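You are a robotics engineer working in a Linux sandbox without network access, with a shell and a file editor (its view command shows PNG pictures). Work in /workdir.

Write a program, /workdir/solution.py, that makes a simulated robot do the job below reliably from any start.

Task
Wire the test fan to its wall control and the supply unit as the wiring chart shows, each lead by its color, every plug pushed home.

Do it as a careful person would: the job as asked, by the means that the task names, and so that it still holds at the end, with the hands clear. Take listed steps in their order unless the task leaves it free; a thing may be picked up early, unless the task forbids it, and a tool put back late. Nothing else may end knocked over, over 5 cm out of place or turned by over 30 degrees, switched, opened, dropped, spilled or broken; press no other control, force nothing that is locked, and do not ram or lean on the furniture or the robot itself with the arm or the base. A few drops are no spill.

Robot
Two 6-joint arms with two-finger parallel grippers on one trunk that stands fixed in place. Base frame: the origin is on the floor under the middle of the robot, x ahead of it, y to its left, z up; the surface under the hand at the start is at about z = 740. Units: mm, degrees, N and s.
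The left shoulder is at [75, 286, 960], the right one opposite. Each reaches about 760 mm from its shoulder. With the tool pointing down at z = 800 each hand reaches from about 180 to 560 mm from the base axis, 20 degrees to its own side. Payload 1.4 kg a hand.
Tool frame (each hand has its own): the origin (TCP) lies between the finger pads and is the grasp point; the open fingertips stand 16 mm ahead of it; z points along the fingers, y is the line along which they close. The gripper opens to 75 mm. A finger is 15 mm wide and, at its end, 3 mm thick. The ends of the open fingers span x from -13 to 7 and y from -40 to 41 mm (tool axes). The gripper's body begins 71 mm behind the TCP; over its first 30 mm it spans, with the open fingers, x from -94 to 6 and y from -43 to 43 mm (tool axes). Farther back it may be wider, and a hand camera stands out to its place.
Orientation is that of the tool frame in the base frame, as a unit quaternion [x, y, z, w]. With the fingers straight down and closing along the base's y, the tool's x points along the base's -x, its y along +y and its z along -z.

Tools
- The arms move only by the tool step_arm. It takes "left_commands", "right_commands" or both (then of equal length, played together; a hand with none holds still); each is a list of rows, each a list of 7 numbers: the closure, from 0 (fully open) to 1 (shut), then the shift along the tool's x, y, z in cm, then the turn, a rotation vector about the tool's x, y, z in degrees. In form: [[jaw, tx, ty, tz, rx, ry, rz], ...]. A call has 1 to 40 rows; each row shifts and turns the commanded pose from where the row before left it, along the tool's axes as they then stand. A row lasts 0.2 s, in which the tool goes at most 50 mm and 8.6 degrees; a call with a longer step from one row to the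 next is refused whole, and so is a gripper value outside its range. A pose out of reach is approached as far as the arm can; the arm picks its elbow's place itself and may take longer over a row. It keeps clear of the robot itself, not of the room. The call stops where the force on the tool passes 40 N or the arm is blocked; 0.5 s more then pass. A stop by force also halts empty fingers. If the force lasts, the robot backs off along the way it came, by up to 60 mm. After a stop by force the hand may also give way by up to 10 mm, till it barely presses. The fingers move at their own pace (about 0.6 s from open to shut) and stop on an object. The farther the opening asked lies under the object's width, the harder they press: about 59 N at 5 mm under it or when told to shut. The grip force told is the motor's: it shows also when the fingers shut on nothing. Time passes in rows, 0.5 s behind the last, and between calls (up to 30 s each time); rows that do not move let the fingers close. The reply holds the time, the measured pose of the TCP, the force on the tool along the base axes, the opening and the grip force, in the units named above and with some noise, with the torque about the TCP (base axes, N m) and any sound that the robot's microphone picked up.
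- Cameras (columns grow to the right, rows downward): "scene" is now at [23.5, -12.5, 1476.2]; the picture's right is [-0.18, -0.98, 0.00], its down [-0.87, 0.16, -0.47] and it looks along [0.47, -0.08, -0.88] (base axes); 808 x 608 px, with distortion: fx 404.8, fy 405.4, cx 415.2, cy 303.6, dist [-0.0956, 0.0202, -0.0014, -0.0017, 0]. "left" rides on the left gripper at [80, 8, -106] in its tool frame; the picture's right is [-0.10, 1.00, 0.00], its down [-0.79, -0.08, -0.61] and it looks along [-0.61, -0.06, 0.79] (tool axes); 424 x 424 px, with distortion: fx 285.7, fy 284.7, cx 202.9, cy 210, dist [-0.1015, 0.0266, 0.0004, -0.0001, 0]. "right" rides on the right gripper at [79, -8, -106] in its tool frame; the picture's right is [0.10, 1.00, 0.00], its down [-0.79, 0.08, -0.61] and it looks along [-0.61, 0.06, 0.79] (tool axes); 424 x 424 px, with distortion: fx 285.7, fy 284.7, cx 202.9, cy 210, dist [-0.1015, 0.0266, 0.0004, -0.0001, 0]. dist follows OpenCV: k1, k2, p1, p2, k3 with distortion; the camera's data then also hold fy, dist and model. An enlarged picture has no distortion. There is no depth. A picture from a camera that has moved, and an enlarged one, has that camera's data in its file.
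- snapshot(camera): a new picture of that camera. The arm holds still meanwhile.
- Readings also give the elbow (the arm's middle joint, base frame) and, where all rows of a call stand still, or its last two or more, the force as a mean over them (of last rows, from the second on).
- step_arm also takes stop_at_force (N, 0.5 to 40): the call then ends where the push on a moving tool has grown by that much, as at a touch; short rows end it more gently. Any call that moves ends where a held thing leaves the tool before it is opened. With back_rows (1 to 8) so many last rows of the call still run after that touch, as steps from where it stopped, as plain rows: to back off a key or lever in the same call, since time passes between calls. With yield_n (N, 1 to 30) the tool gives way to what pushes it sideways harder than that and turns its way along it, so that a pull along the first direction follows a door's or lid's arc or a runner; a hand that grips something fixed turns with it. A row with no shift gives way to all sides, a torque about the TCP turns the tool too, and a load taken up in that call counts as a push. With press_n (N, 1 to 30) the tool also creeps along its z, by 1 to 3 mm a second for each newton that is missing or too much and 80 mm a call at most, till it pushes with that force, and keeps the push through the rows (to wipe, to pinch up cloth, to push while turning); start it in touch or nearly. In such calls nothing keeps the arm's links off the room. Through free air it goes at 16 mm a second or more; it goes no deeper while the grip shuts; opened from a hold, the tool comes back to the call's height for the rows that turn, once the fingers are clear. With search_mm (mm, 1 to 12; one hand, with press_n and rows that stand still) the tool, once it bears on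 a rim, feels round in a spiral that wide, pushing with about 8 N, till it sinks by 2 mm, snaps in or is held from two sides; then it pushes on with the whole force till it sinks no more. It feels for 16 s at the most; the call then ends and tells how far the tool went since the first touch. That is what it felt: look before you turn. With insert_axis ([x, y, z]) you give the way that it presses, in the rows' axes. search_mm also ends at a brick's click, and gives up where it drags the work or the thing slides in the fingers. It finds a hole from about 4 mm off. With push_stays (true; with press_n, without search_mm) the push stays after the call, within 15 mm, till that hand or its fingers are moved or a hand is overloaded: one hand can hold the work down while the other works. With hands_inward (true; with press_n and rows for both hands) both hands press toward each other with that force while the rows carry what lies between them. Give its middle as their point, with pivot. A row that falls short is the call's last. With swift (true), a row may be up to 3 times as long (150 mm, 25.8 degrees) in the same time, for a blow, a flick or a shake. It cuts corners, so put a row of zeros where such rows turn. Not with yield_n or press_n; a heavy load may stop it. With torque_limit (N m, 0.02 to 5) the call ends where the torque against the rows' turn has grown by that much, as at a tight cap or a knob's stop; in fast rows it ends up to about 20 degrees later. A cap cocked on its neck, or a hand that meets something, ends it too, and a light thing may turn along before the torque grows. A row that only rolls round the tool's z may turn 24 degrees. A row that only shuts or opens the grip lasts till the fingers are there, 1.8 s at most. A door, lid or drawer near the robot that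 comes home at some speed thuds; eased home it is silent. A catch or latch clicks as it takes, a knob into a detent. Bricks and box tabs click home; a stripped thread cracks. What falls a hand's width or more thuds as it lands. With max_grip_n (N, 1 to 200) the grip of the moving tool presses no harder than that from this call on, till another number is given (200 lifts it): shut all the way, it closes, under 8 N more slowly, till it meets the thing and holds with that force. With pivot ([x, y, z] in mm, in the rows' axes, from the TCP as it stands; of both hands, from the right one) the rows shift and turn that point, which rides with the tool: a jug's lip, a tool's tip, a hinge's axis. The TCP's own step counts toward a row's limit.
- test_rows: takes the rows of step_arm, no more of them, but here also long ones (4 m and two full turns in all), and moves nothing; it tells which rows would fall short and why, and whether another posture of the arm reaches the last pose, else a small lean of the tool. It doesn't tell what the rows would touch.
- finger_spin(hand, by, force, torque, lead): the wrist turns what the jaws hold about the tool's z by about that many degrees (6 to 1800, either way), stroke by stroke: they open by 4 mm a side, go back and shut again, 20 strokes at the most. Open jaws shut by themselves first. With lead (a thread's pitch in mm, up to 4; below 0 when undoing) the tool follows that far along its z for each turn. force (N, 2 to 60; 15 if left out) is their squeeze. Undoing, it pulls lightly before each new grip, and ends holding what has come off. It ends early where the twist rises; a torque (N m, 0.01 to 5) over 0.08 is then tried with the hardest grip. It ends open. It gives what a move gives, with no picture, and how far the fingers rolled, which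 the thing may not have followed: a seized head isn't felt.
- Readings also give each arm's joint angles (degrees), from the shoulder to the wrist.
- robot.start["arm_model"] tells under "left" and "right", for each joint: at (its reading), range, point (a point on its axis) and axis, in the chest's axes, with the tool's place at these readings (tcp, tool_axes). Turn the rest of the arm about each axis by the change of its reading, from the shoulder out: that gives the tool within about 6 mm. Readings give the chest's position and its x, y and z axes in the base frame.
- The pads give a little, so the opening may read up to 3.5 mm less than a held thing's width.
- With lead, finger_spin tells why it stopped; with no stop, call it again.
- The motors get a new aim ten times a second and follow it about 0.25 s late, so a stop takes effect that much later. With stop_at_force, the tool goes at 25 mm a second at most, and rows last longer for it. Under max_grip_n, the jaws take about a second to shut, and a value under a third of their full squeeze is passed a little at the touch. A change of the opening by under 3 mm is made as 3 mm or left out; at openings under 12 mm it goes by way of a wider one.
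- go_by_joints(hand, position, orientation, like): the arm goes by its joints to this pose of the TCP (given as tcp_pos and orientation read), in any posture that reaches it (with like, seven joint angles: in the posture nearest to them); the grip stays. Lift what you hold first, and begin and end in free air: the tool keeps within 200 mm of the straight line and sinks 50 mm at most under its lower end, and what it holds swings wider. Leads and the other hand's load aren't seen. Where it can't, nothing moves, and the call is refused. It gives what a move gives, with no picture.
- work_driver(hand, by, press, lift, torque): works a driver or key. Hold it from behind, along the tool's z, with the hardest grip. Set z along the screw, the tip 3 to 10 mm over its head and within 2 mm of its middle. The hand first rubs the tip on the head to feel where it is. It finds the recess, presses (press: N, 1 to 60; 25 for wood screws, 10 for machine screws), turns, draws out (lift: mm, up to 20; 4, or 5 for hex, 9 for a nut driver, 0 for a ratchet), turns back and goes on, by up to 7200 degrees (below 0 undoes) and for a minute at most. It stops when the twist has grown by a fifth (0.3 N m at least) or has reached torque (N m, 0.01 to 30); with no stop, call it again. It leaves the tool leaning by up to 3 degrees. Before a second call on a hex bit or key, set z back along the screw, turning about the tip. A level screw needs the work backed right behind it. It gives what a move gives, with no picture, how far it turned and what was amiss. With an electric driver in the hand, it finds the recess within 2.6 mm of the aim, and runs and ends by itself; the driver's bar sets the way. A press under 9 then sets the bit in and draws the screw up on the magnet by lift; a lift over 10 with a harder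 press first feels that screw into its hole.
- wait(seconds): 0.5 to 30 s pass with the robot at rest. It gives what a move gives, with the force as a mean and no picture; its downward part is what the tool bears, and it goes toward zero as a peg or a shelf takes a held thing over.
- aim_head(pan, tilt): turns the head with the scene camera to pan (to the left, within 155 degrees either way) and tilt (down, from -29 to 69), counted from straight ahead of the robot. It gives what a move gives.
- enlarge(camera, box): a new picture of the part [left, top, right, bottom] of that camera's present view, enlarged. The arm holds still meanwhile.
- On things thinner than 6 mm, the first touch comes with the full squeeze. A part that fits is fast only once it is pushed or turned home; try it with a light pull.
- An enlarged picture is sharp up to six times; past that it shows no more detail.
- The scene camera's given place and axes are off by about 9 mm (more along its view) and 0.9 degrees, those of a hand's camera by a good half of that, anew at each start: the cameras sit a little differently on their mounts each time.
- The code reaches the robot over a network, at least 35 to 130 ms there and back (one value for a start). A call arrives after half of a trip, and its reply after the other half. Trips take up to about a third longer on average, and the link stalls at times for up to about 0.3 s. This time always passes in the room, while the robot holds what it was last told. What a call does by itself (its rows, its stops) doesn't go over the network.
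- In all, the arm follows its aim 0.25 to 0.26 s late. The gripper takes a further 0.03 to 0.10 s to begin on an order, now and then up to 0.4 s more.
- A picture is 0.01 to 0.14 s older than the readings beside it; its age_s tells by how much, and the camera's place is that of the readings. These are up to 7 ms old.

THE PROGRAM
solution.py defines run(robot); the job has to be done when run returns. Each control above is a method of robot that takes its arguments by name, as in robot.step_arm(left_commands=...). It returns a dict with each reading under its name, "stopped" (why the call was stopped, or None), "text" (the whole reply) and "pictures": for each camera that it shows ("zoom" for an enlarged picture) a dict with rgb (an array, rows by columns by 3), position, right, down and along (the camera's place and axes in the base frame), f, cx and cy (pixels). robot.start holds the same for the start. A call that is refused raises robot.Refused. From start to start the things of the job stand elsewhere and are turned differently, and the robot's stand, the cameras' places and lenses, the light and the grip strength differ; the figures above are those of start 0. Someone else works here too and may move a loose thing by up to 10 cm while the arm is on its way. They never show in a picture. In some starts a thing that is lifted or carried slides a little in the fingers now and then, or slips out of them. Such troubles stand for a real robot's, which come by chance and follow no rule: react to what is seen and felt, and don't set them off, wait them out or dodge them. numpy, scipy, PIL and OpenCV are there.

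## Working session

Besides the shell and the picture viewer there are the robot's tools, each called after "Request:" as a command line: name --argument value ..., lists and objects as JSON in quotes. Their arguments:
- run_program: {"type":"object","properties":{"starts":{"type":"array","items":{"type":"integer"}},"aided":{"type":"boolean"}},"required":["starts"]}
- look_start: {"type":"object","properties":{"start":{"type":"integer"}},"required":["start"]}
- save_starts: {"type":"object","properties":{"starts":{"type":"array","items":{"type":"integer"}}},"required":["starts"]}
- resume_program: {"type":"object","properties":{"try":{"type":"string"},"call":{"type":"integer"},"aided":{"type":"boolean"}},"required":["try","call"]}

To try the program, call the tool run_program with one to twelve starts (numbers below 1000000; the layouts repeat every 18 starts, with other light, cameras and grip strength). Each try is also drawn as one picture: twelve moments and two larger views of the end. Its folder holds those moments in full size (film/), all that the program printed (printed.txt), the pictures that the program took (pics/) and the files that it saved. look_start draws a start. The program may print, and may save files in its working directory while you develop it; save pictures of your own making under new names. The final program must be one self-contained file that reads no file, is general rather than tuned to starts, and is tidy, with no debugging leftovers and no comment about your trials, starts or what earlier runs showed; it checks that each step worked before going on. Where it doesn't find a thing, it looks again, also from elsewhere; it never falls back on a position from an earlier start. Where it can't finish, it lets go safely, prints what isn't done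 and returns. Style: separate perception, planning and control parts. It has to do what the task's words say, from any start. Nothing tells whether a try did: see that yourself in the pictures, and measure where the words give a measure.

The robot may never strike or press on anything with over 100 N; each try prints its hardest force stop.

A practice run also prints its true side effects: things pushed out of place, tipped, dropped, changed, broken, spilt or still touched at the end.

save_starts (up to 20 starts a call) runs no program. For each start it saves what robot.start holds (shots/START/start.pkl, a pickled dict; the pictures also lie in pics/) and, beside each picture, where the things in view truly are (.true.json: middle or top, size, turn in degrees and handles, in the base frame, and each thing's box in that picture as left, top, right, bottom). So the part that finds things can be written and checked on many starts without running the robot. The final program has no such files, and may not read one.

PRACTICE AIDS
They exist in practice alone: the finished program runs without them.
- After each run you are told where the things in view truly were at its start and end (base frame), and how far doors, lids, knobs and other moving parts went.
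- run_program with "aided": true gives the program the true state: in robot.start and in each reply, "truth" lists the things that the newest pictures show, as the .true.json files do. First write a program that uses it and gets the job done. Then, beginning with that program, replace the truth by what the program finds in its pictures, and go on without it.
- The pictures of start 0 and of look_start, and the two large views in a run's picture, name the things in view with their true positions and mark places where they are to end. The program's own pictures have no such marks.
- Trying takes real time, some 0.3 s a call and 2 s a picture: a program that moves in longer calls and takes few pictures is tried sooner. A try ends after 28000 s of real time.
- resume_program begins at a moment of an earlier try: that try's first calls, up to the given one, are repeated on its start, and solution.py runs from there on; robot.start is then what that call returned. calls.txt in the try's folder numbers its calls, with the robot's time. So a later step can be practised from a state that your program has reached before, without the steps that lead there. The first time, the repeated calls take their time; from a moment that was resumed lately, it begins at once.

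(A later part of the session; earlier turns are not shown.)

```bash
cd /workdir && cat src/p1_geometry.py src/p2_views.py
```

```text
"""Wire the test fan, its wall control and the supply unit as the wiring chart shows.

Parts: geometry, perception, planning, control, job. Units are mm, degrees, N and s.
A pose is a 4 x 4 matrix. The frames used besides the robot's base and tool frames:
  bench: origin on the bench top under the leftmost socket, x into the sockets, y left, z up;
  plug:  origin in the middle of the body's front face, x along the pin;
  heel:  the tool's axes, with the origin between the fingertips' rear corners.
"""
from collections import Counter
from contextlib import contextmanager, suppress
from dataclasses import dataclass
from itertools import product

import cv2
import numpy as np
from scipy import ndimage
from scipy.spatial import cKDTree
from scipy.spatial.transform import Rotation

# ======================================================================================
# Geometry
# ======================================================================================

HANDS = ("left", "right")
COLOURS = ("blue", "black", "red", "white", "green")
X, Y, Z = np.eye(3)

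BENCH_TOP = 740.0
BENCH_FRONT, BENCH_LEFT, BENCH_RIGHT = -270.0, 200.0, -715.0
SOCKET_HEIGHT, RING_RADIUS = 44.0, 9.0
SOCKETS = np.array([[0, -y, SOCKET_HEIGHT] for y in (0, 40, 80, 170, 210, 250, 350, 390, 430, 470)])
UNIT_SOCKETS = ([0, 1, 2], [3, 4, 5], [6, 7, 8, 9])  # the supply unit, the wall control and the fan
WIRING = ("green", "white", "black", "black", "red", "blue", "blue", "white", "red", "green")
UNIT_HEIGHT, UNIT_DEPTH = 85.0, 60.0
# Centres and half sizes of the supply unit, the wall control, its knobs, the fan, its blades and its hub.
FIXTURES = np.array([[(30, -40, 42.5), (30, 64, 42.5)], [(30, -210, 42.5), (30, 64, 42.5)],
                     [(35, -210, 91), (14, 44, 6)], [(30, -410, 42.5), (30, 88, 42.5)],
                     [(30, -410, 97), (20, 95, 12)], [(30, -410, 106), (30, 30, 21)]])
CHART_SPACE, WALL_SPACE = [(250, -250, 140), (130, 450, 140)], [(0, -1020, 0), (2000, 300, 2000)]
ROBOT_BODY = np.array([155, 422, 846])  # how far it reaches from the base frame's origin
LABEL_CENTRE, LABEL_SIZE = np.array([30.0, -40.0, UNIT_HEIGHT]), (100.0, 40.0)

PIN_LENGTH, PIN_RADIUS = 14.0, 1.5
BODY_LENGTH, BODY_RADIUS = 30.0, 6.0
SLEEVE_LENGTH, SLEEVE_RADII = 11.0, (4.4, 2.8)
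PLUG_TAIL = -X * (BODY_LENGTH + SLEEVE_LENGTH)
CORD_RADIUS, CORD_STEP = 2.0, 4.0
CORD_LENGTHS = {"black": 340, "blue": 340, "red": 420, "white": 520, "green": 600}
CORD_ARCH = (0, 30, 165, 230), (SOCKET_HEIGHT, 39, 9, CORD_RADIUS)  # a cord's heights, so far from a seated plug

HEEL = np.array([6.0, 0.0, 16.0])
FULL_OPENING = 75.0


def unit(vector):
    vector = np.asarray(vector, float)
    return vector / np.maximum(np.linalg.norm(vector, axis=-1, keepdims=True), 1e-12)


def length(vector):
    return np.linalg.norm(vector, axis=-1)


def pose_of(position, rotation):
    pose = np.eye(4)
    pose[:3, :3], pose[:3, 3] = rotation, position
    return pose


def shift(vector):
    return pose_of(vector, np.eye(3))


def turn(rotation_vector):
    """A turn about the origin; the vector's length is the angle."""
    return pose_of(0, cv2.Rodrigues(np.radians(np.asarray(rotation_vector, float)))[0])


def turn_of(pose):
    return Rotation.from_matrix(pose[:3, :3]).as_rotvec(degrees=True)


def inverse(pose):
    return pose_of(-pose[:3, :3].T @ pose[:3, 3], pose[:3, :3].T)


def moved(pose, points):
    return np.asarray(points, float) @ pose[:3, :3].T + pose[:3, 3]


def placed(poses, points):
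    """The points as each of many poses moves them."""
    return points @ np.swapaxes(poses[..., :3, :3], -1, -2) + poses[..., None, :3, 3]


def nudge(change, pivot=(0, 0, 0)):
    """A turn by change[3:] about the pivot, followed by a shift by change[:3]."""
    pivot = np.asarray(pivot, float)
    return shift(pivot + change[:3]) @ turn(change[3:]) @ shift(-pivot)


def heading(vector):
    return np.degrees(np.arctan2(vector[..., 1], vector[..., 0]))


def wrapped(angle):
    return (angle + 180) % 360 - 180


def level_way(yaw):
    return np.stack([np.cos(np.radians(yaw)), np.sin(np.radians(yaw)), np.zeros(np.shape(yaw))], -1)


def level_pose(position, yaw):
    """The upright pose, or poses, at these positions and with these headings."""
    pose = np.zeros(np.shape(yaw) + (4, 4)) + np.eye(4)
    pose[..., :3, 0], pose[..., :3, 1], pose[..., :3, 3] = level_way(yaw), level_way(yaw + 90), position
    return pose


def over(value, limit=0.0):
    """By how much a value passes a limit."""
    return np.maximum(value - limit, 0)


def straight_path(start, end, step_mm, step_degrees, at_least=1):
    """Evenly spaced poses after start, up to and including end."""
    way, twist = end[:3, 3] - start[:3, 3], turn_of(inverse(start) @ end)
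    count = int(np.ceil(max(at_least, length(way) / step_mm, length(twist) / step_degrees)))
    return [shift(way * k / count) @ start @ turn(twist * k / count) for k in range(1, count + 1)]


# ======================================================================================
# Perception
# ======================================================================================

class View:
    """A picture, its lens and the camera's pose in the frame that the caller works in."""

    def __init__(self, picture, pose=None):
        self.rgb = np.asarray(picture["rgb"])
        self.log = np.log(self.rgb.astype(np.float32) + 12)
        self.size = np.array(self.rgb.shape[1::-1])
        self.focus = np.array([picture["f"], picture.get("fy", picture["f"])], float)
        self.centre = np.array([picture["cx"], picture["cy"]], float)
        self.distortion = np.array(picture.get("dist", np.zeros(5)), float)
        axes = np.column_stack([picture[name] for name in ("right", "down", "along")])
        self.given_pose = pose_of(picture["position"], Rotation.from_matrix(axes).as_matrix())
        self.pose = self.given_pose if pose is None else pose
        self.local_level = cv2.blur(self.rgb.mean(2, dtype=np.float32), (41, 41)) + 20
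        self.vivids = {}

    def vivid(self, sigma):
        """The smoothed logarithm of the picture, with its colours enhanced."""
        if sigma not in self.vivids:
            image = blurred(self.log, sigma)
            self.vivids[sigma] = image + 1.5 * (image - image.mean(2, keepdims=True))
        return self.vivids[sigma]

    def even(self, sigma):
        """The smoothed picture, divided by its local brightness."""
        return blurred(self.rgb.astype(np.float32), sigma) / self.local_level[..., None]

    def project(self, points):
        local = (np.asarray(points, float) - self.pose[:3, 3]) @ self.pose[:3, :3]
        depth = np.maximum(local[..., 2], 1.0)
        x, y = np.clip(local[..., 0] / depth, -3, 3), np.clip(local[..., 1] / depth, -3, 3)
        k1, k2, p1, p2, k3 = self.distortion
        r2 = x * x + y * y
        gain = 1 + r2 * (k1 + r2 * (k2 + r2 * k3))
        bent = [x * gain + 2 * p1 * x * y + p2 * (r2 + 2 * x * x),
                y * gain + p1 * (r2 + 2 * y * y) + 2 * p2 * x * y]
        return np.stack(bent, -1) * self.focus + self.centre

    def rays(self, pixels):
        flat = ((np.asarray(pixels, float) - self.centre) / self.focus).reshape(-1, 1, 2)
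        flat = cv2.undistortPoints(flat, np.eye(3), self.distortion).reshape(-1, 2)
        return unit(np.column_stack([flat, np.ones(len(flat))]) @ self.pose[:3, :3].T)

    def at_height(self, pixels, height):
        rays = self.rays(pixels)
        return self.pose[:3, 3] + rays * (height - self.pose[2, 3]) / np.minimum(rays[:, 2:], -0.05)

    def pixels_per_mm(self, point):
        return self.focus[0] / max(moved(inverse(self.pose), point)[2], 1.0)

    def contains(self, pixels, margin=3):
        return np.all((pixels >= margin) & (pixels <= self.size - 1 - margin), axis=-1)

    def beside(self, solids):
        """A mask that is 0 on the convex solids, each given by its corners, and 1 elsewhere."""
        free = np.ones(self.rgb.shape[:2], np.float32)
        for solid in solids:
            cv2.fillConvexPoly(free, cv2.convexHull(np.rint(self.project(solid)).astype(np.int32)), 0)
        return free

    def box_around(self, points):
        """The box to enlarge for these points: the picture's shape, six times at the most."""
        pixels = self.project(points)
        low, high = pixels.min(0), pixels.max(0)
        half = np.clip(np.max((high - low) / self.size), 1 / 6, 1) * self.size / 2
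        middle = np.clip((low + high) / 2, half, self.size - half)
        return [int(round(v)) for v in (*(middle - half), *(middle + half))]


def blurred(image, sigma):
    return cv2.GaussianBlur(image, (0, 0), sigma)


def sampled(image, pixels):
    """The image's values at sub-pixel places, given as an array of any shape."""
    flat = np.asarray(pixels, np.float32).reshape(-1, 2)
    padded = np.resize(flat, (len(flat) // 256 + 1, 256, 2))
    values = cv2.remap(image, padded, None, cv2.INTER_LINEAR, borderMode=cv2.BORDER_REPLICATE)
    return values.reshape((-1,) + image.shape[2:])[:len(flat)].reshape(np.shape(pixels)[:-1] + image.shape[2:])


def grid(*axes):
    """All combinations of the axes' values; the last dimension holds the coordinates."""
    return np.stack(np.meshgrid(*axes, indexing="ij"), -1).astype(float)


def box_corners(centre, half):
    return np.asarray(centre) + grid(*[(-1, 1)] * 3).reshape(-1, 3) * half


@dataclass
class Fit:
    """The result of fit_outline; found tells for each point whether an edge lies on it."""
    values: np.ndarray
    spread: np.ndarray
    used: np.ndarray
    found: np.ndarray

    @property
    def support(self):
        return self.found.sum() / max(self.used.sum(), 1)


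def fit_outline(image, outline, values, prior, spread, reaches, faint):
    """Move a model's outline onto the image's edges by robust least squares.

    outline(values) gives the pixels, their outward normals and which of them to use. An image
    of one channel must rise outward at the edges; in a colour image any change counts.
    """
    values, spread = np.array(values, float), np.asarray(spread, float)
    for reach in reaches:
        pixels, normals, used = outline(values)
        steps = np.arange(-reach - 1, reach + 1.01, 0.25)
        profile = sampled(image, pixels[:, None] + steps[:, None] * normals[:, None])
        slope, steps = (profile[:, 8:] - profile[:, :-8]) / 2, steps[4:-4]
        slope = length(slope) / np.sqrt(3) if slope.ndim == 3 else slope
        is_peak = np.zeros(slope.shape, bool)
        is_peak[:, 1:-1] = (slope[:, 1:-1] >= slope[:, :-2]) & (slope[:, 1:-1] > slope[:, 2:])
        merit = np.sqrt(np.maximum(slope, 0)) * is_peak * np.exp(-0.5 * (steps / reach) ** 2)
        best = merit.argmax(1)
        strength = (slope * is_peak)[np.arange(len(best)), best]
        trust = used * np.clip(strength / faint - 0.5, 0, 1)
        slopes = np.column_stack([np.sum((outline(values + step)[0] - pixels) * normals, 1) / 0.01
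                                  for step in np.eye(len(values)) * 0.01])
        change, tolerance = np.zeros(len(values)), 0.25 * reach
        for _ in range(5):
            miss = steps[best] - slopes @ change
            weight = trust / (tolerance ** 2 + miss ** 2) ** 2 * tolerance ** 2
            information = slopes.T @ (slopes * weight[:, None]) + np.diag(spread ** -2.0)
            change = np.linalg.solve(information, slopes.T @ (weight * steps[best]) + (prior - values) / spread ** 2)
        values += change
    found = (trust > 0.5) & (np.abs(miss) < 2 * tolerance)
    return Fit(values, np.sqrt(np.diag(np.linalg.inv(information))), used, found)


def image_normals(view, points, tangents, outward):
    """The pixels of points on a curve, and the curve's normals there in the picture."""
    pixels = view.project(points)
    along = unit(view.project(points + 0.05 * tangents) - pixels)
    normals = along[:, ::-1] * (1, -1)
    side = np.sum((view.project(points + 0.05 * outward) - pixels) * normals, 1)
    return pixels, normals * np.where(side < 0, -1, 1)[:, None]


# ---------------------------------------- sockets -------------------------------------

RING_WAYS = np.array([[0, np.cos(a), np.sin(a)] for a in np.radians(np.arange(0, 360, 10))])


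def search_rings(view, sockets, free, reach, changes):
    """The change of the bench's pose under which most ring edges show, by a coarse search."""
    pivot = SOCKETS[sockets].mean(0)
    ys = np.arange(SOCKETS[sockets, 1].min() - reach - 12, SOCKETS[sockets, 1].max() + reach + 13)
    zs = SOCKET_HEIGHT + np.arange(-reach - 12, reach + 13)
    face = grid([0], ys, zs)[0]
    grey = blurred(view.log.mean(2), max(0.6, 0.4 * view.pixels_per_mm(pivot)))
    offsets = grid(np.arange(-12, 13), np.arange(-12, 13))
    ring = unit(offsets) * np.exp(-0.5 * (length(offsets) - RING_RADIUS) ** 2)[..., None]
    ring = (ring / length(ring).sum()).astype(np.float32)
    best_score, best_change = -np.inf, None
    for change in changes:
        pixels = view.project(moved(nudge(change, pivot), face))
        slope = np.stack(np.gradient(blurred(sampled(grey, pixels), 0.7)), -1)
        slope *= (view.contains(pixels) * sampled(free, pixels) / (length(slope) + 0.025))[..., None]
        response = sum(cv2.filter2D(slope[..., k], -1, ring[..., k]) for k in range(2))
        response = blurred(cv2.dilate(np.maximum(response, 0) ** 2, np.ones((3, 3))), 1.0)
        starts = np.rint(SOCKETS[sockets, 1] - ys[0] - reach).astype(int)
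        total = sum(response[k:k + 2 * reach + 1, 12:-12] for k in starts)
        if total.max() > best_score:
            found = np.array([reach, *np.unravel_index(total.argmax(), total.shape)]) - reach
            best_score = total.max()
            best_change = change + np.r_[turn(change[3:])[:3, :3] @ found, 0, 0, 0]
    return best_change


def fit_rings(view, sockets, free, change, spread):
    """Refine a change of the bench's pose, about the sockets' middle, on the rings' edges."""
    pivot = SOCKETS[sockets].mean(0)
    outward = np.tile(RING_WAYS, (len(sockets), 1))
    rims = np.repeat(SOCKETS[sockets], len(RING_WAYS), 0) + RING_RADIUS * outward
    scale = view.pixels_per_mm(pivot)

    def outline(values):
        pose = nudge(values[:6], pivot)
        ways = outward @ pose[:3, :3].T
        points = moved(pose, rims) + values[6] * ways
        pixels, normals = image_normals(view, points, np.cross(pose[:3, 0], ways), ways)
        return pixels, normals, view.contains(pixels) & (sampled(free, pixels) > 0.99)

    reaches = [max(2.0, mm * scale) for mm in (3.5, 2.5, 1.8, 1.2, 0.8, 0.6, 0.6)]
    grey = blurred(view.log.mean(2), max(0.7, 0.3 * scale))
    return fit_outline(grey, outline, np.r_[change, 0], 0, np.r_[spread, 0.1], reaches, 0.02)
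```

```bash
cd /workdir && cat src/p3_things.py
```

```text
def fitted_bench(sockets, fit):
    """The pose that turns coordinates of the assumed bench frame into those of the real one."""
    return inverse(nudge(fit.values[:6], SOCKETS[sockets].mean(0)))


def rings_seen(fit):
    """For each socket of a ring fit, the share of its rim that was found."""
    return fit.found.reshape(-1, len(RING_WAYS)).mean(1)


def sockets_around(socket):
    return np.flatnonzero(length(SOCKETS - SOCKETS[socket]) < 125)


def find_sockets(view, free, reach):
    """From a whole picture of a hand camera, the correction of its pose; None if unsure.

    In a wide search nearly all rings must show, lest each be taken for its neighbour.
    """
    sockets = np.flatnonzero(view.contains(view.project(SOCKETS), -1.5 * reach))
    if len(sockets) < 2:
        return None
    spread = np.repeat((0.5, 0.15), 3) * min(reach, 55)
    changes = grid(np.linspace(-1, 1, 7), [0], [0], np.linspace(-1, 1, 7), [0], (-0.6, 0, 0.6)).reshape(-1, 6) * spread
    fit = fit_rings(view, sockets, free, search_rings(view, sockets, free, reach, changes), spread)
    sure = np.sum(rings_seen(fit) > 0.4) >= 2 and fit.support > (0.85 if reach > 20 else 0.5)
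    return fitted_bench(sockets, fit) if sure else None


def track_sockets(view, free, sockets):
    """The small correction of a hand camera's pose that these sockets' rings ask for; None if unsure."""
    start = search_rings(view, sockets, free, 9, np.outer((0, -3, 3), np.eye(6)[0]))
    fit = fit_rings(view, sockets, free, start, [2, 4, 4, 0.5, 0.3, 0.3])
    return fitted_bench(sockets, fit) if rings_seen(fit).sum() > 0.7 and fit.support > 0.5 else None


def guess_benches(view, count=3):
    """Likely poses of the bench in the base frame, from the supply unit's yellow label."""
    cell = 4.0
    places = grid(np.arange(0, 1100, cell), np.arange(-800, 800, cell), [BENCH_TOP + UNIT_HEIGHT])[:, :, 0]
    pixels = view.project(places)
    red, green, blue = np.moveaxis(sampled(blurred(view.log, 1.0), pixels), -1, 0)
    yellow = np.minimum(red, green) - blue
    offsets = grid(np.arange(-18, 19), np.arange(-18, 19), [0])[:, :, 0] * cell
    yaws, scores = np.arange(-90, 90, 3), []
    for yaw in yaws:
        deep, wide, _ = np.moveaxis(moved(turn(-Z * yaw), offsets), -1, 0)
        in_deep, in_wide = np.abs(deep) < LABEL_SIZE[1] / 2, np.abs(wide) < LABEL_SIZE[0] / 2
        parts = [in_deep & in_wide]
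        parts += [in_wide & (np.abs(side * deep - LABEL_SIZE[1] / 2 - 6) < 5) for side in (1, -1)]
        parts += [in_deep & (np.abs(side * wide - LABEL_SIZE[0] / 2 - 7) < 6) for side in (1, -1)]
        inside, *rims = [cv2.filter2D(yellow, -1, np.float32(part / part.sum())) for part in parts]
        scores.append(inside - (np.max(rims, 0) + np.mean(rims, 0)) / 2)
    best, guesses = np.max(scores, 0) * view.contains(pixels), []
    for _ in range(count):
        at = np.unravel_index(best.argmax(), best.shape)
        yaw = yaws[np.argmax([score[at] for score in scores])]
        yaw += 180 * (abs(wrapped(yaw - heading(places[at]))) > 90)
        guesses.append(level_pose(places[at], yaw) @ shift(-LABEL_CENTRE))
        best[length(places - places[at]) < 80] = 0
    return guesses


def confirm_bench(view):
    """The correction of a guessed bench frame, from a close view of its sockets; None if they don't show."""
    sockets, middle = np.arange(len(SOCKETS)), SOCKETS.mean(0)
    sight, free = unit(middle - view.pose[:3, 3]), view.beside([])
    changes = [np.r_[moved(nudge(np.r_[sight * farther, 0, 0, yaw], LABEL_CENTRE), middle) - middle, 0, 0, yaw]
               for yaw in np.arange(-5, 5.1, 0.5) for farther in (-10, 0, 10)]
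    fit = fit_rings(view, sockets, free, search_rings(view, sockets, free, 18, changes), [20, 20, 10, 0.7, 0.7, 5])
    return fitted_bench(sockets, fit) if np.sum(rings_seen(fit) > 0.7) >= 8 else None


# ---------------------------------------- fingers -------------------------------------

# Cross-sections of a finger in the heel frame: z, how far it reaches along -x, its thickness.
FINGER_SECTIONS = np.array([(0, 10.5, 2.9), (-13, 28, 5.1), (-27.5, 40, 7.55), (-45, 62, 14.8),
                            (-67, 75, 24), (-85, 75, 27)])


def fit_camera_mount(view, opening):
    """The hand camera's pose in the heel frame, from the fingers' outline; None if unsure."""
    nominal = view.pose
    corners = np.array([(0, 0.3, 0)] + [(0, thick, z) for z, _, thick in FINGER_SECTIONS[[0, 2, 4]]])
    shares = (np.linspace(0.3, 0.7, 8), np.linspace(0.1, 0.9, 16), np.linspace(0.08, 0.9, 24))
    points = np.concatenate([a + np.outer(s, b - a) for a, b, s in zip(corners, corners[1:], shares)])
    tangents = np.repeat(unit(np.diff(corners, axis=0)), [len(s) for s in shares], 0)
    points, tangents, outward = (np.concatenate([a, a * (1, -1, 1)])
                                 for a in (points + Y * opening / 2, tangents, np.cross(X, tangents)))
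    grey = blurred(view.log.mean(2), 1.0)
    offsets = grid(np.arange(-15, 16), np.arange(-15, 16), np.arange(-20, 21, 2)).reshape(-1, 3) @ nominal[:3, :3].T
    pixels = view.project(points[::2] - offsets[:, None])
    across = image_normals(view, points, tangents, outward)[1][::2] * 1.2 * view.pixels_per_mm(np.zeros(3))
    contrast = np.clip(sampled(grey, pixels + across) - sampled(grey, pixels - across), -0.3, 0.5)
    start = offsets[np.argmax((contrast * view.contains(pixels)).sum(1))]

    def outline(values):
        view.pose = nudge(values) @ nominal
        pixels, normals = image_normals(view, points, tangents, outward)
        return pixels, normals, view.contains(pixels)

    fit = fit_outline(view.even(1.0).mean(2), outline, np.r_[start, 0, 0, 0], 0,
                      [8, 8, 8, 0.5, 0.5, 0.8], [6, 4, 3, 2, 2], 0.03)
    return nudge(fit.values) @ nominal if fit.support > 0.7 else None


def beside_fingers(view, heel, opening, margin=0.7):
    """A mask of a hand camera's picture that is 0 on the gripper and 1 elsewhere."""
    solids = [box_corners((-45, 0, -92), (45, 45, 10))]
    for side, pair in product((1, -1), zip(FINGER_SECTIONS, FINGER_SECTIONS[1:])):
        solids.append([(x, side * (opening / 2 + y), z + margin) for z, reach, thick in pair
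                       for x in (0, -reach) for y in (-margin, thick + margin)])
    return view.beside(moved(heel, solid) for solid in solids)


# ---------------------------------------- plugs and cords -----------------------------

HUES = {"red": unit([2, -1, -1]), "green": unit([-1.3, 1.8, -0.5]), "blue": unit([-1, -0.15, 1.15])}


def ramp(values, low, high):
    return np.clip((values - low) / (high - low), 0, 1).astype(np.float32)


def bare_bench(view):
    """A mask that is 1 where the view shows the bench top, clear of the units."""
    columns, rows = (np.arange(2, size, 4) for size in view.size)
    ground, eye = view.at_height(grid(columns, rows), 0), view.pose[:3, 3]
    x, y, _ = ground.T
    bare = (x > BENCH_FRONT + 4) & (x < UNIT_DEPTH) & (y > BENCH_RIGHT + 4) & (y < BENCH_LEFT - 4)
    for centre, half in FIXTURES:
        low, high = ((centre + side * (half + 1.5) - eye) / (ground - eye + 1e-9) for side in (-1, 1))
        bare &= np.maximum(np.minimum(low, high).max(1), 0) > np.maximum(low, high).min(1)
    return cv2.resize(np.float32(bare).reshape(len(columns), -1).T, tuple(view.size))


def disc(diameter):
    return cv2.getStructuringElement(cv2.MORPH_ELLIPSE, (int(diameter) // 2 * 2 + 1,) * 2)


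def tints(rgb, on_bench, pixels_per_mm):
    """For each lead's colour, how much each pixel looks like it, judged against the grey bench."""
    smooth = blurred(rgb.astype(np.float32), max(0.6, 0.35 * pixels_per_mm))
    grey, chroma = np.log(smooth.mean(2) + 12), np.log(smooth + 12)
    ground = cv2.resize(grey, None, fx=0.8 / pixels_per_mm, fy=0.8 / pixels_per_mm, interpolation=cv2.INTER_AREA)
    ground = cv2.morphologyEx(cv2.morphologyEx(ground, cv2.MORPH_CLOSE, disc(21)), cv2.MORPH_OPEN, disc(21))
    light = grey - cv2.resize(ground, grey.shape[::-1])
    chroma -= chroma.mean(2, keepdims=True)
    chroma -= np.median(chroma[on_bench | ~on_bench.any()], 0)
    strength = length(chroma) + 1e-6
    result = {colour: ramp(strength, 0.17, 0.38) * ramp(chroma @ hue / strength, 0.7, 0.88)
              for colour, hue in HUES.items()}
    plain = ramp(strength, 0.34, 0.2)
    result["white"] = plain * ramp(light, 0.03, 0.2)
    shadows = cv2.dilate(ramp(np.max(list(result.values()), 0), 0.6, 1), disc(7 * pixels_per_mm))
    dark = plain * ramp(light + 0.35 * shadows, -0.3, -0.7)
    result["black"] = cv2.morphologyEx(dark, cv2.MORPH_CLOSE, disc(4.5 * pixels_per_mm))  # across its gloss
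    return result


def plug_scores(view, tint, middles, yaws):
    """How well level plugs with these body middles and headings cover the tinted pixels."""
    axes, sight = level_way(yaws), unit(middles - view.pose[:3, 3])
    across = np.cross(axes, sight)
    overhang = np.abs(np.sum(axes * sight, 1)) / length(across) * BODY_RADIUS

    def mean(alongs, acrosses, beyond=0.0):
        along, aside = grid(alongs, acrosses).reshape(-1, 2).T
        points = (middles[:, None] + (along + beyond * overhang[:, None])[..., None] * axes[:, None]
                  + aside[:, None] * unit(across)[:, None])
        return sampled(tint, view.project(points)).mean(1)

    half = BODY_LENGTH / 2
    stripes = [mean(np.linspace(2 - half, half - 2, 5), [aside]) for aside in (-3.6, 0, 3.6)]
    body = (np.mean(stripes, 0) + np.minimum(stripes[0], stripes[2])) / 2
    sleeve = mean((-half - 4, -half - 8, -half - 13, -half - 18), (-0.8, 0.8))
    beside = mean(np.linspace(-half - 10, half, 5), (-8, 8))
    ahead = mean((half + 2, half + 5), (-4, 4), beyond=0.8)
    return 0.7 * body + 0.3 * sleeve - 0.45 * beside - 0.3 * ahead


def search_plug(view, tint, middle, reach, step, yaws):
    """The best level plug with its body's middle within reach of a place: (score, pose)."""
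    span = np.arange(-reach, reach + 0.1, step)
    tries = grid(span, span, [0], yaws).reshape(-1, 4)
    scores = plug_scores(view, tint, middle + tries[:, :3], tries[:, 3])
    best = tries[scores.argmax()]
    return scores.max(), level_pose(middle + best[:3], best[3]) @ shift(X * BODY_LENGTH / 2)


def body_middle(plug):
    return moved(plug, -X * BODY_LENGTH / 2)


PLUG_FLANKS = np.array([(x, BODY_RADIUS) for x in np.linspace(1.5 - BODY_LENGTH, -1.5, 12)]
                       + [(-BODY_LENGTH - SLEEVE_LENGTH * s, np.interp(s, (0, 1), SLEEVE_RADII))
                          for s in (0.35, 0.6, 0.85)]
                       + [(x, PIN_RADIUS) for x in (3, 6, 9, 11.5)])
PLUG_PIVOT = -X * BODY_LENGTH * 0.75
PLUG_RIMS = np.array([(x, radius, np.radians(angle)) for x, radius, step
                      in ((0, BODY_RADIUS, 10), (-BODY_LENGTH, BODY_RADIUS, 10), (-BODY_LENGTH, SLEEVE_RADII[0], 15))
                      for angle in np.arange(step / 2 - 180, 180, step)])
PLUG_SILHOUETTE = np.r_[np.ones(2 * len(PLUG_FLANKS), bool), PLUG_RIMS[:, 0] == 0]


def plug_outline(view, plug):
    """The flanks and the rims of a plug: pixels, normals, whether they show."""
    eye = moved(inverse(plug), view.pose[:3, 3])
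    near, distance = unit(eye * (0, 1, 1)), max(length(eye[1:]), 2 * BODY_RADIUS)
    flanks = [np.c_[PLUG_FLANKS, side * np.arccos(PLUG_FLANKS[:, 1] / distance)] for side in (1, -1)]
    xs, radii, angles = np.concatenate([*flanks, PLUG_RIMS]).T
    ways = np.outer(np.cos(angles), near) + np.outer(np.sin(angles), np.cross(X, near))
    points = np.outer(xs, X) + radii[:, None] * ways
    on_rim = np.arange(len(xs)) >= 2 * len(PLUG_FLANKS)
    end_in_view = np.where(xs == 0, eye[0] > 0, eye[0] < -BODY_LENGTH)
    rim_shows = np.where(radii == BODY_RADIUS,
                         (np.cos(angles) > BODY_RADIUS / distance) | (end_in_view & (np.abs(np.sin(angles)) > 0.65)),
                         (eye[0] < -2 * distance) & (np.cos(angles) > -0.4))
    to_body = (np.clip(xs, -BODY_LENGTH, 0) - xs) / (eye[0] - xs + 1e-9)
    behind_body = (to_body > 0) & (length((points + to_body[:, None] * (eye - points))[:, 1:]) < BODY_RADIUS + 0.5)
    tangents = np.where(on_rim[:, None], np.cross(X, ways), X)
    pixels, normals = image_normals(view, moved(plug, points), tangents @ plug[:3, :3].T, ways @ plug[:3, :3].T)
    return pixels, normals, np.where(on_rim, rim_shows, ~behind_body) & view.contains(pixels)


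def changed_plug(plug, change):
    """A plug's pose after a change of its x, y, z, pitch and yaw."""
    return plug @ nudge(np.r_[change[:3], 0, change[3:]], PLUG_PIVOT)


def fit_plug(view, free, plug, spread, start):
    """Refine a change of a plug's pose on its outline; spread is that of x, y, z, pitch and yaw in its frame."""
    scale = view.pixels_per_mm(plug[:3, 3])

    def outline(values):
        pixels, normals, shows = plug_outline(view, changed_plug(plug, values))
        return pixels, normals, shows & (sampled(free, pixels) > 0.99)

    return fit_outline(view.even(max(0.7, 0.18 * scale)), outline, start, 0, spread,
                       [max(2.0, mm * scale) for mm in (0.5, 0.4, 0.4)], 0.015)


def plug_solid(plug, margin=0.5):
    """Points whose hull covers a plug's body and sleeve."""
    rings = ((0, BODY_RADIUS), (-BODY_LENGTH, BODY_RADIUS), (-BODY_LENGTH - SLEEVE_LENGTH, SLEEVE_RADII[1]))
    return moved(plug, np.concatenate([X * x + RING_WAYS * (radius + margin) for x, radius in rings]))


def edge_scores(view, free, plug, changes, width=2.5, wanted=True):
    """How well the picture's edges follow a plug's outline after each of these changes, which differ little."""
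    mean, image, scores = changes.mean(0), view.vivid(width / 2), []
    pixels, normals, shows = plug_outline(view, changed_plug(plug, mean))
    shows &= wanted
    slopes = np.array([plug_outline(view, changed_plug(plug, mean + step))[0] - pixels for step in np.eye(5)])
    for batch in np.array_split(changes - mean, len(changes) // 2000 + 1):
        places = (pixels[shows] + np.tensordot(batch, slopes[:, shows], 1)).astype(np.float32)
        across, along = (length(sampled(image, places + way) - sampled(image, places - way))
                         for way in (width * normals[shows], width * normals[shows, ::-1] * (1, -1)))
        scores.append(np.sum(((across - along) / (across + along + 0.1) - 0.15) * sampled(free, places), 1))
    return np.concatenate(scores)


def locate_plug(looks, expected, spread):
    """Search, from coarse to fine, for a plug's outline within a spread of its expected pose: (pose, support).

    The looks are views from one place, each with its mask.
    """
    sight = unit(PLUG_PIVOT - moved(inverse(expected), looks[0][0].pose[:3, 3]))
    ways = np.eye(5)
    ways[0, :3], ways[2, :3] = sight, unit(np.cross(sight, Y))
    spans, change = 2 * length(ways * spread), np.zeros(5)
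    for steps, width in (((8, 0.7, 0.7, 2, 3), 4), ((2.5, 0.3, 0.3, 0.7, 1), 2.5)):
        changes = change + grid(*(np.arange(-(span // step), span // step + 1) * step
                                  for span, step in zip(spans, steps))).reshape(-1, 5) @ ways
        pitched = 1.8 * np.minimum(abs(changes[:, 3] - 1) / 3, 1) ** 2  # most plugs lie level
        scores = sum(edge_scores(*look, expected, changes, width) - pitched for look in looks) - 0.5 * length(changes / spread) ** 2
        spans, change = np.minimum(spans, steps), changes[scores.argmax()]
    fits = [fit_plug(*look, expected, spread, change) for look in looks]
    change = np.average([fit.values for fit in fits], 0, [fit.support ** 2 + 1e-6 for fit in fits])
    return changed_plug(expected, change), fits[-1].support


def at_height(plug, eye, height):
    """The shift along the line of sight from an eye that brings a plug's middle to a height."""
    sight = body_middle(plug) - eye
    return sight * (height - body_middle(plug)[2]) / sight[2]


def sight_plug(view, free, colour, expected, reach, swing):
    """A lying plug near its expected pose, as a hand camera sees it; None if it isn't there."""
    middle = body_middle(expected)
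    tint = tints(view.rgb, (free * bare_bench(view)) > 0.5, view.pixels_per_mm(middle))[colour] * free
    yaws = heading(expected[:3, 0]) + np.arange(-swing, swing + 1, 4)
    score, rough = search_plug(view, tint, middle, reach, 2.0, yaws)
    plug, support = locate_plug([(view, free)], rough, (7, 1.5, 2, 2.5, 4))
    if support < 0.3 or score + support < 0.85:
        return None
    middle = body_middle(plug) + at_height(plug, view.pose[:3, 3], middle[2])
    return level_pose(middle, heading(plug[:3, 0])) @ shift(X * BODY_LENGTH / 2)


def fit_plug_in_hand(looks, expected, spread):
    """The plug between the fingers, from looks in the heel frame; None if unsure.

    The camera looks almost along the plug. Its distance is judged from its size and, where
    that agrees, more exactly from its expected height over the fingertips.
    """
    plug, support = locate_plug(looks, expected, spread)
    slide = at_height(inverse(expected) @ plug, moved(inverse(expected), looks[0][0].pose[:3, 3]), 0)
    slide *= 0.8 / (1 + (length(slide) / 10) ** 4)
    return shift(expected[:3, :3] @ slide) @ plug if support > 0.33 else None


def socket_gap(view, socket):
    """By how much the plug in a socket stands out of it; None if there is no plug."""
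    gap, aside, pitch, yaw = grid(np.arange(-2, 12.1, 0.5), (-0.6, 0, 0.6), np.arange(-9, 4, 3),
                                  np.arange(-6, 7, 1.5)).reshape(-1, 4).T
    lever = np.radians(gap - PLUG_PIVOT[0])
    changes = np.column_stack([-gap, aside - lever * yaw, lever * pitch, pitch, yaw])
    scores = edge_scores(view, view.beside([]), shift(SOCKETS[socket]), changes, 1.6)
    scores -= 2 * (pitch ** 2 + yaw ** 2) / (4 + over(gap)) ** 2
    return gap[scores.argmax()] if scores.max() > 8 else None
```

```bash
cd /workdir && cat src/p4_leads.py src/p5_kinematics.py
```

```text
MAP_SCALE = 1.5  # pixels a millimetre


def top_view(views):
    """One view straight down on the bench, put together from views taken from one place."""
    eye = views[0].pose[:3, 3]
    places = grid(np.arange(UNIT_DEPTH + 40, BENCH_FRONT - 30, -1 / MAP_SCALE),
                  np.arange(BENCH_LEFT + 30, BENCH_RIGHT - 10, -1 / MAP_SCALE), [0])[:, :, 0]
    total, weights = 0, 1e-6
    for view in views:
        pixels = view.project(places)
        weight = np.clip(np.minimum(pixels, view.size - 1 - pixels).min(-1, keepdims=True), 0, 60)
        total, weights = total + weight * sampled(view.rgb, pixels), weights + weight
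    cy, cx, _ = (places[0, 0] - eye) * MAP_SCALE
    return View(dict(rgb=np.uint8(np.rint(total / weights)), f=MAP_SCALE * eye[2], cx=cx, cy=cy,
                     position=eye, right=-Y, down=-X, along=-Z))


@dataclass
class Lead:
    """A lead as it lies: its cord, at each end the plug (None if unseen) or its socket, and the leads on top of it."""
    colour: str
    cord: np.ndarray
    plugs: tuple = (None, None)
    sockets: tuple = (None, None)
    uppers: tuple = ()

    @property
    def loose(self):
        return [end for end in (0, 1) if self.sockets[end] is None]

    @property
    def marks(self):
        """Points all over what of it lies on the bench."""
        body = grid(np.arange(-1, -BODY_LENGTH, -CORD_STEP), (-3.5, 3.5), [0]).reshape(-1, 3)
        pin = np.outer((0.5, 1), X * PIN_LENGTH)
        return np.concatenate([self.cord] + [moved(plug, [*body, *pin]) for plug in self.plugs if plug is not None])

    @property
    def spine(self):
        """Points a millimetre apart along the middle of its cord and its lying plugs."""
        axis = np.outer(np.arange(PLUG_TAIL[0], 0), X)
        return np.concatenate([resampled(self.cord, 1)] + [moved(plug, axis) for plug in self.plugs if plug is not None])


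def arc_lengths(path):
    return np.r_[0, np.cumsum(length(np.diff(path, axis=0)))]


def resampled(path, step):
    """Evenly spaced points along a path, a step apart at the most."""
    arcs = arc_lengths(path)
    return np.column_stack([np.interp(np.linspace(0, arcs[-1], int(arcs[-1] / step) + 2), arcs, axis) for axis in path.T])


class LeadFinder:
    """Finds the plugs and the cord of one lead in a top view, by the lead's tint.

    Worths are in millimetres of cord seen. Where the bench doesn't show, the cord may go on unseen.
    """
    BENDS = np.array([0, 6, -6, 14, -14, 26, -26, 45, -45])
    TRAILS_KEPT = 400

    def __init__(self, view, colour, shades, bare, known_plugs):
        self.view, self.colour, self.tint = view, colour, shades[colour] * bare
        self.vacant = view.beside(plug_solid(plug, 3) for plug in known_plugs)
        bench_shows = np.float32(bare * (1 - np.max([shades[other] for other in shades if other != colour], 0)))
        cover, off_bench = (blurred(tint, 1.2 * MAP_SCALE) for tint in (self.tint, shades[colour] - self.tint))
        self.gains = 0.4 + 0.6 * cover + 0.18 * off_bench - ramp(cover, 0.4, 0.15) * (0.6 + 2 * bench_shows)

    def lying_plug(self, middle, yaw):
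        """The plug near this place and heading that best has the tint and the outline of one: (worth, pose)."""
        _, plug = search_plug(self.view, self.tint, middle, 4, 1, yaw + np.arange(-8, 9, 4))
        changes = grid(np.arange(-9, 9.1), np.arange(-4.5, 4.6, 0.75), [0], [0], np.arange(-9, 10, 3)).reshape(-1, 5)
        middles = moved(plug, PLUG_PIVOT + changes[:, :3] + level_way(changes[:, 4]) * BODY_LENGTH / 4)
        worths = (200 * plug_scores(self.view, self.tint, middles, heading(plug[:3, 0]) + changes[:, 4])
                  + 7.5 * edge_scores(self.view, self.view.beside([]), plug, changes, 1.5, PLUG_SILHOUETTE))
        return worths.max() - {"white": 150, "black": 190}.get(self.colour, 220), changed_plug(plug, changes[worths.argmax()])

    def lying_plugs(self):
        """(worth, pose) of what may be a lying plug, each way round, best first."""
        view, thickness, plugs = self.view, blurred(self.tint, 4 * MAP_SCALE), []
        while len(plugs) < 36 and thickness.max() > 0.25:
            pixel = cv2.minMaxLoc(thickness)[3]
            cv2.circle(thickness, pixel, int(16 * MAP_SCALE), 0, -1)
            _, rough = search_plug(view, self.tint, view.at_height(pixel, BODY_RADIUS)[0], 10, 2.5, np.arange(0, 360, 10))
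            plugs += [self.lying_plug(body_middle(rough), heading(rough[:3, 0]) + flip) for flip in (0, 180)]
        return sorted(((worth, plug) for worth, plug in plugs
                       if worth > 0 and sampled(self.vacant, view.project(body_middle(plug))) > 0.5), key=lambda plug: -plug[0])

    def tail(self, plug):
        """Where on the bench a plug's cord seems to begin."""
        return self.view.at_height(self.view.project(moved(plug, PLUG_TAIL)), CORD_RADIUS)[0]

    def trails(self, start, yaws):
        """The best smooth trails from a place, as they grow step by step: (worths, points, headings at their ends)."""
        worths, trails, yaws = np.zeros(len(yaws)), np.tile(start, (len(yaws), 1, 1)), np.array(yaws)
        while trails.shape[1] * CORD_STEP < CORD_LENGTHS[self.colour] + 30:
            yaws = (yaws[:, None] + self.BENDS).ravel()
            parents = np.arange(len(yaws)) // len(self.BENDS)
            places = trails[parents, -1] + CORD_STEP * level_way(yaws)
            gains = CORD_STEP * sampled(self.gains, self.view.project(places))
            retraced = (np.abs((trails[:, :-4] - trails[:, -1:]) @ (1, 1j, 0)) < 9).any(1)
            worths = (worths[:, None] - (self.BENDS / 16) ** 2).ravel() + np.where(retraced[parents], np.minimum(gains, -1), gains)
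            order = np.argsort(-worths)
            _, firsts = np.unique((places[:, :2] // 2.5 @ (1e5, 1e2) + yaws % 360 // 15)[order], return_index=True)
            kept = order[np.sort(firsts)[:self.TRAILS_KEPT]]
            worths, trails, yaws = worths[kept], np.hstack([trails[parents[kept]], places[kept, None]]), yaws[kept]
            yield worths, trails, yaws

    def follow(self, start, yaws, plugs):
        """Follow the cord from a place to one of these plugs, or as far as it shows: (worth, cord, the plug there)."""
        ends, tails = [], [self.tail(plug) for _, plug in plugs]
        for worths, trails, yaws in self.trails(start, yaws):
            ends.append((worths[0], trails[0].copy(), None))
            missing = CORD_LENGTHS[self.colour] - trails.shape[1] * CORD_STEP
            for tail, (worth, plug) in zip(tails, plugs):
                totals = (worths + worth + 30 - over(missing, 30) / 2 - over(-missing) - (length(trails[:, -1] - tail) / 2) ** 2
                          - (wrapped(yaws - heading(plug[:3, 0])) / 12) ** 2)
                ends.append((totals.max(), trails[totals.argmax()].copy(), plug))
        return max(ends, key=lambda end: end[0])

    def raised(self, cord, seated_ends):
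        """The cord as it truly runs: from a socket it comes down to the bench in a long arch."""
        arcs, eye = arc_lengths(cord), self.view.pose[:3, 3]
        heights = np.interp(np.min([arcs + np.inf, arcs, arcs[-1] - arcs][:seated_ends + 1], 0), *CORD_ARCH)
        return eye + (cord - eye) * ((eye[2] - heights) / (eye[2] - CORD_RADIUS))[:, None]

    def find(self, sockets):
        """The lead, which sits in these sockets; None if it doesn't show."""
        seated = [(1e3, shift(SOCKETS[socket])) for socket in sockets]
        plugs, ways = seated[1:] or self.lying_plugs(), []
        for worth, first in seated[:1] or plugs[:4]:
            more, cord, last = self.follow(self.tail(first), [heading(-first[:3, 0])], plugs)
            ways.append((worth + more, cord, first, last))
        if not ways:
            middle = self.view.at_height(cv2.minMaxLoc(blurred(self.tint, 8 * MAP_SCALE) * self.tint)[3], CORD_RADIUS)[0]
            _, cord, _ = self.follow(middle, range(0, 360, 15), [])
            ways.append((*self.follow(cord[-1], range(0, 360, 15), []), None))
        worth, cord, *ends = max(ways, key=lambda way: way[0])
        needed = 60 + CORD_STEP * len(cord) / 2 if ends[0] is None else 50  # without a plug, it may be a mere shadow
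        if CORD_STEP * sampled(self.tint, self.view.project(cord)).sum() < needed:
            return None
        cord = self.raised(ndimage.gaussian_filter1d(cord, 1.5, axis=0, mode="nearest"), len(sockets))
        ends[:len(sockets)] = [None] * len(sockets)
        return Lead(self.colour, cord, tuple(ends), (*sockets, None, None)[:2])


def lies_on(view, shades, upper, lower):
    """Whether it is the first lead's colour that shows where it crosses the second."""
    lines = [view.project(lead.spine) for lead in (upper, lower)]
    crossings = lines[0][cKDTree(lines[1]).query(lines[0])[0] < 1.5 * MAP_SCALE]
    if upper.colour == "black":
        return np.sum(0.4 - sampled(shades[lower.colour], crossings)) > 0
    return np.sum(sampled(shades[upper.colour], crossings) - 0.6) > 0


def find_leads(view, unhidden, filled):
    """The leads in a top view; filled gives the colour in each socket that holds a plug."""
    bare = bare_bench(view) * unhidden * view.rgb.any(2)
    shades, leads = tints(view.rgb, bare > 0.5, MAP_SCALE), []
    plugs = [shift(SOCKETS[socket]) for socket in filled]
    for colour in shades:  # black comes last, as the other plugs' shadows look like its own plugs
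        lead = LeadFinder(view, colour, shades, bare, plugs).find([socket for socket in filled if filled[socket] == colour])
        if lead is not None:
            leads.append(lead)
            plugs += [plug for plug in lead.plugs if plug is not None]
    for lead in leads:
        lead.uppers = tuple(other.colour for other in leads if other is not lead and lies_on(view, shades, other, lead))
    return leads


def sight_leads(view, free, leads, colour, spot, reach):
    """By what way the leads around a spot lie off their mapped places, as a hand camera sees them.

    None if the lead of this colour isn't there.
    """
    shades = tints(view.rgb, (free * bare_bench(view)) > 0.5, view.pixels_per_mm(spot))
    span = np.linspace(-reach, reach, 41)
    ways, covers = grid(span, span, [0]).reshape(-1, 3), {}
    for lead in leads:
        weights = np.exp(-0.5 * (length(lead.marks - spot) / (reach + 5)) ** 2)
        pixels = view.project(lead.marks + ways[:, None])
        shows = view.contains(pixels) * sampled(free, pixels)
        shade = blurred(shades[lead.colour], 1.2 * view.pixels_per_mm(spot))
        covers[lead.colour] = (shows * (sampled(shade, pixels) - 0.3)) @ weights * CORD_STEP / (2.5 * (reach + 5))
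    best = np.argmax(covers[colour] + sum(covers.values()) - 0.2 * (length(ways) / reach) ** 2)
    return ways[best] if covers[colour][best] > 0.05 else None


# ======================================================================================
# Planning
# ======================================================================================

FINGERS_DOWN = pose_of(0, np.diag([-1.0, 1.0, -1.0]))


def grasp(radius, opening, tilt=0.0, roll=0.0):
    """The heel's pose in the frame of a lying plug or cord, with the lower fingertip on the bench."""
    depth = (radius - (opening / 2 + FINGER_SECTIONS[0, 2]) * abs(np.sin(np.radians(roll)))) / np.cos(np.radians(roll))
    return turn(X * roll) @ shift(-Z * depth) @ turn(-Y * tilt) @ FINGERS_DOWN


PLUG_OPENING, CORD_OPENING, RELEASE_OPENING = 24.0, 17.0, 19.0
# To plug in, the hand leans back from the pin far enough to keep its fingers and body off the units.
PLUG_GRASP = shift(-X * 24.0) @ grasp(BODY_RADIUS, PLUG_OPENING, tilt=40.0)
HOVER = shift((-10, 0, 55))
STAND_OFF = shift((-40, 0, 45))
OFF_PLUG = inverse(PLUG_GRASP) @ shift((-12, 0, 18)) @ PLUG_GRASP  # in the heel frame
PARKED = np.array([0.0, -32, 105, 32, 90, 0])


def seat(socket, roll):
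    """The pose of a plug that is home in this socket, rolled about its pin."""
    return shift(SOCKETS[socket]) @ turn(X * roll)


class Kinematics:
    """One arm's joints for poses of its heel in the base frame, from the robot's own model."""
    STIFFNESS = np.radians([80e3, 80e3, 80e3, 10e3, 10e3, 10e3])  # N mm a degree
    GREATEST_LEAD = 26.5  # a joint much farther behind its command counts as blocked
    STRAIGHTEST_ELBOW = 28.0

    def __init__(self, start, hand):
        model, used = start["arm_model"][hand], [0, 1, 3, 4, 5, 6]
        chest = Z * start["chest position"][2]
        self.limits, self.home = np.array(model["range"])[used], np.array(model["at"])[used]
        self.limits[2, 0] = self.STRAIGHTEST_ELBOW
        self.points, self.axes = np.array(model["point"])[used] + chest, unit(model["axis"])[used]
        axes = Rotation.from_matrix(np.transpose(model["tool_axes"])).as_matrix()
        self.heel = pose_of(model["tcp"] + chest, axes) @ shift(HEEL)
        square = np.array([0.0, 0, 90, 90, 90, 0])
        (self.heel, self.points, self.axes), self.home = self.chain(square), square
        wrist = np.r_[self.points[5, :2], self.points[4, 2]]
        self.wrist, self.drop = moved(inverse(self.heel), wrist), self.points[3, 2] - wrist[2]
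        self.upper_arm, self.forearm = np.diff(self.points[1:4, ::2], axis=0)

    def chain(self, joints):
        """The heel's pose, and a point and the axis of each joint, at these joint angles."""
        pose, points, axes = np.eye(4), [], []
        for point, axis, angle in zip(self.points, self.axes, joints - self.home):
            points.append(moved(pose, point))
            axes.append(pose[:3, :3] @ axis)
            pose = pose @ nudge(np.r_[0, 0, 0, axis * angle], point)
        return pose @ self.heel, np.array(points), np.array(axes)

    def slopes(self, joints):
        """The heel's shift and turn (rows) for a degree of each joint (columns)."""
        heel, points, axes = self.chain(joints)
        return np.hstack([np.radians(np.cross(axes, heel[:3, 3] - points)), axes]).T

    def joints(self, heels):
        """The joint angles for one pose or many; out of reach, the elbow is past its limit."""
        x, y, z = np.moveaxis(heels[..., :3, :3] @ self.wrist + heels[..., :3, 3], -1, 0)
        x, y = x - self.points[0, 0], y - self.points[0, 1]
        swing = np.arctan2(y, x)
        ahead, left, up = np.moveaxis(heels[..., :3, :3] @ FINGERS_DOWN[:3, :3], (-2, -1), (0, 1))
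        ahead, left = np.cos(swing) * ahead + np.sin(swing) * left, np.cos(swing) * left - np.sin(swing) * ahead
        pitch, roll = np.arctan2(ahead[2], up[2]), np.arctan2(left[0], left[1])
        side = -np.arcsin(np.clip(left[2], -1, 1))
        out = np.hypot(x, y) - self.points[1, 0] + self.points[0, 0] + self.drop * np.sin(pitch)
        rise = z - self.points[1, 2] + self.drop * np.cos(pitch)
        upper, fore = length(self.upper_arm), length(self.forearm)
        bend = np.arccos(np.clip((out ** 2 + rise ** 2 - upper ** 2 - fore ** 2) / (2 * upper * fore), -1, 1))
        shoulder = np.arctan2(out, rise) - np.arctan2(fore * np.sin(bend), upper + fore * np.cos(bend))
        elbow = bend - np.arctan2(*self.forearm) + np.pi / 2 - np.maximum(np.hypot(out, rise) - upper - fore, 0) / 100
        return np.degrees(np.stack([swing * self.axes[0, 2], shoulder, elbow, np.pi + pitch - shoulder - elbow,
                                    np.pi / 2 + side * self.axes[4, 0], roll * self.axes[5, 2]], -1))

    def lead(self, heel, force, point):
        """How far the soft joints' commands must lead for this point of the heel frame to push with the force."""
        slopes = self.slopes(self.joints(heel))
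        return (np.degrees(force @ slopes[:3]) + np.cross(heel[:3, :3] @ point, force) @ slopes[3:]) / self.STIFFNESS

    def pushing(self, heel, force, point):
        """The command that holds this pose while its point pushes with the force, or as hard as the joints may."""
        lead = self.lead(heel, force, point)
        return self.chain(self.joints(heel) + lead / max(1, np.abs(lead).max() / self.GREATEST_LEAD))[0]

    def leeway(self, joints):
        """How many degrees the joints keep from the nearest of their limits."""
        return np.minimum(joints - self.limits[:, 0], self.limits[:, 1] - joints).min(-1)


class Calibration:
    """Where an arm's heel truly is in the bench frame: its reading, with learnt corrections.

    The corrections are an offset for each joint and a shift of the whole arm. A steady part is
    kept from sighting to sighting; a passing part, from play and flex, is found anew each time.
    """
    STEADY = np.diag(np.r_[1.2, 1.2, 1.2, 2.5, 2.5, 2.5, 11, 13, 4] ** 2)
    PASSING = np.diag(np.r_[0.15, 0.2, 0.2, 0.4, 0.4, 0.4, 0.5, 0.5, 0.5] ** 2)

    def __init__(self, kinematics):
        self.kinematics, self.base = kinematics, np.eye(4)
        self.steady, self.passing, self.doubt = np.zeros(9), np.zeros(9), self.STEADY.copy()

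    def offset(self, reading, corrections):
        joints = self.kinematics.joints(reading)
        chain = self.kinematics.chain
        return shift(corrections[6:]) @ chain(joints + corrections[:6])[0] @ inverse(chain(joints)[0])

    def true_pose(self, reading):
        return self.base @ self.offset(reading, self.steady + self.passing) @ reading

    def reading_for(self, pose):
        reading = wanted = inverse(self.base) @ pose
        for _ in range(3):
            reading = inverse(self.offset(reading, self.steady + self.passing)) @ wanted
        return reading

    @property
    def motors_frame(self):
        """The bench's pose in the base frame, as this arm's motors have it."""
        return shift(-self.steady[6:]) @ inverse(self.base)

    def joints_for(self, poses):
        return self.kinematics.joints(self.motors_frame @ poses) - self.steady[:6]

    def pose_at(self, joints):
        return inverse(self.motors_frame) @ self.kinematics.chain(joints + self.steady[:6])[0]

    def joint_path(self, start, end):
        """Poses after start, up to end, along which every joint turns evenly."""
        first, last = self.joints_for(start), self.joints_for(end)
        count = int(max(np.abs(last - first).max() / 5, length(turn_of(inverse(start) @ end)) / 6)) + 2
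        return [self.pose_at(joints) for joints in np.linspace(first, last, count)[1:-1]] + [end]

    def learn(self, reading, pose, spread, lasting=True):
        """Take in a sighting of the heel; spread is that of its shift and turn along the bench's axes."""
        expected = self.base @ self.offset(reading, self.steady) @ reading
        miss = np.r_[pose[:3, 3] - expected[:3, 3], turn_of(pose @ inverse(expected))]
        slopes = np.hstack([self.kinematics.slopes(self.kinematics.joints(reading) + self.steady[:6]), np.eye(6, 3)])
        slopes = np.kron(np.eye(2), self.base[:3, :3]) @ slopes
        doubt = self.doubt * lasting
        gain = slopes.T @ np.linalg.inv(slopes @ (doubt + self.PASSING) @ slopes.T + np.diag(np.square(spread)))
        self.steady += doubt @ gain @ miss
        self.passing = self.PASSING @ gain @ miss
        self.doubt -= doubt @ gain @ slopes @ doubt
```

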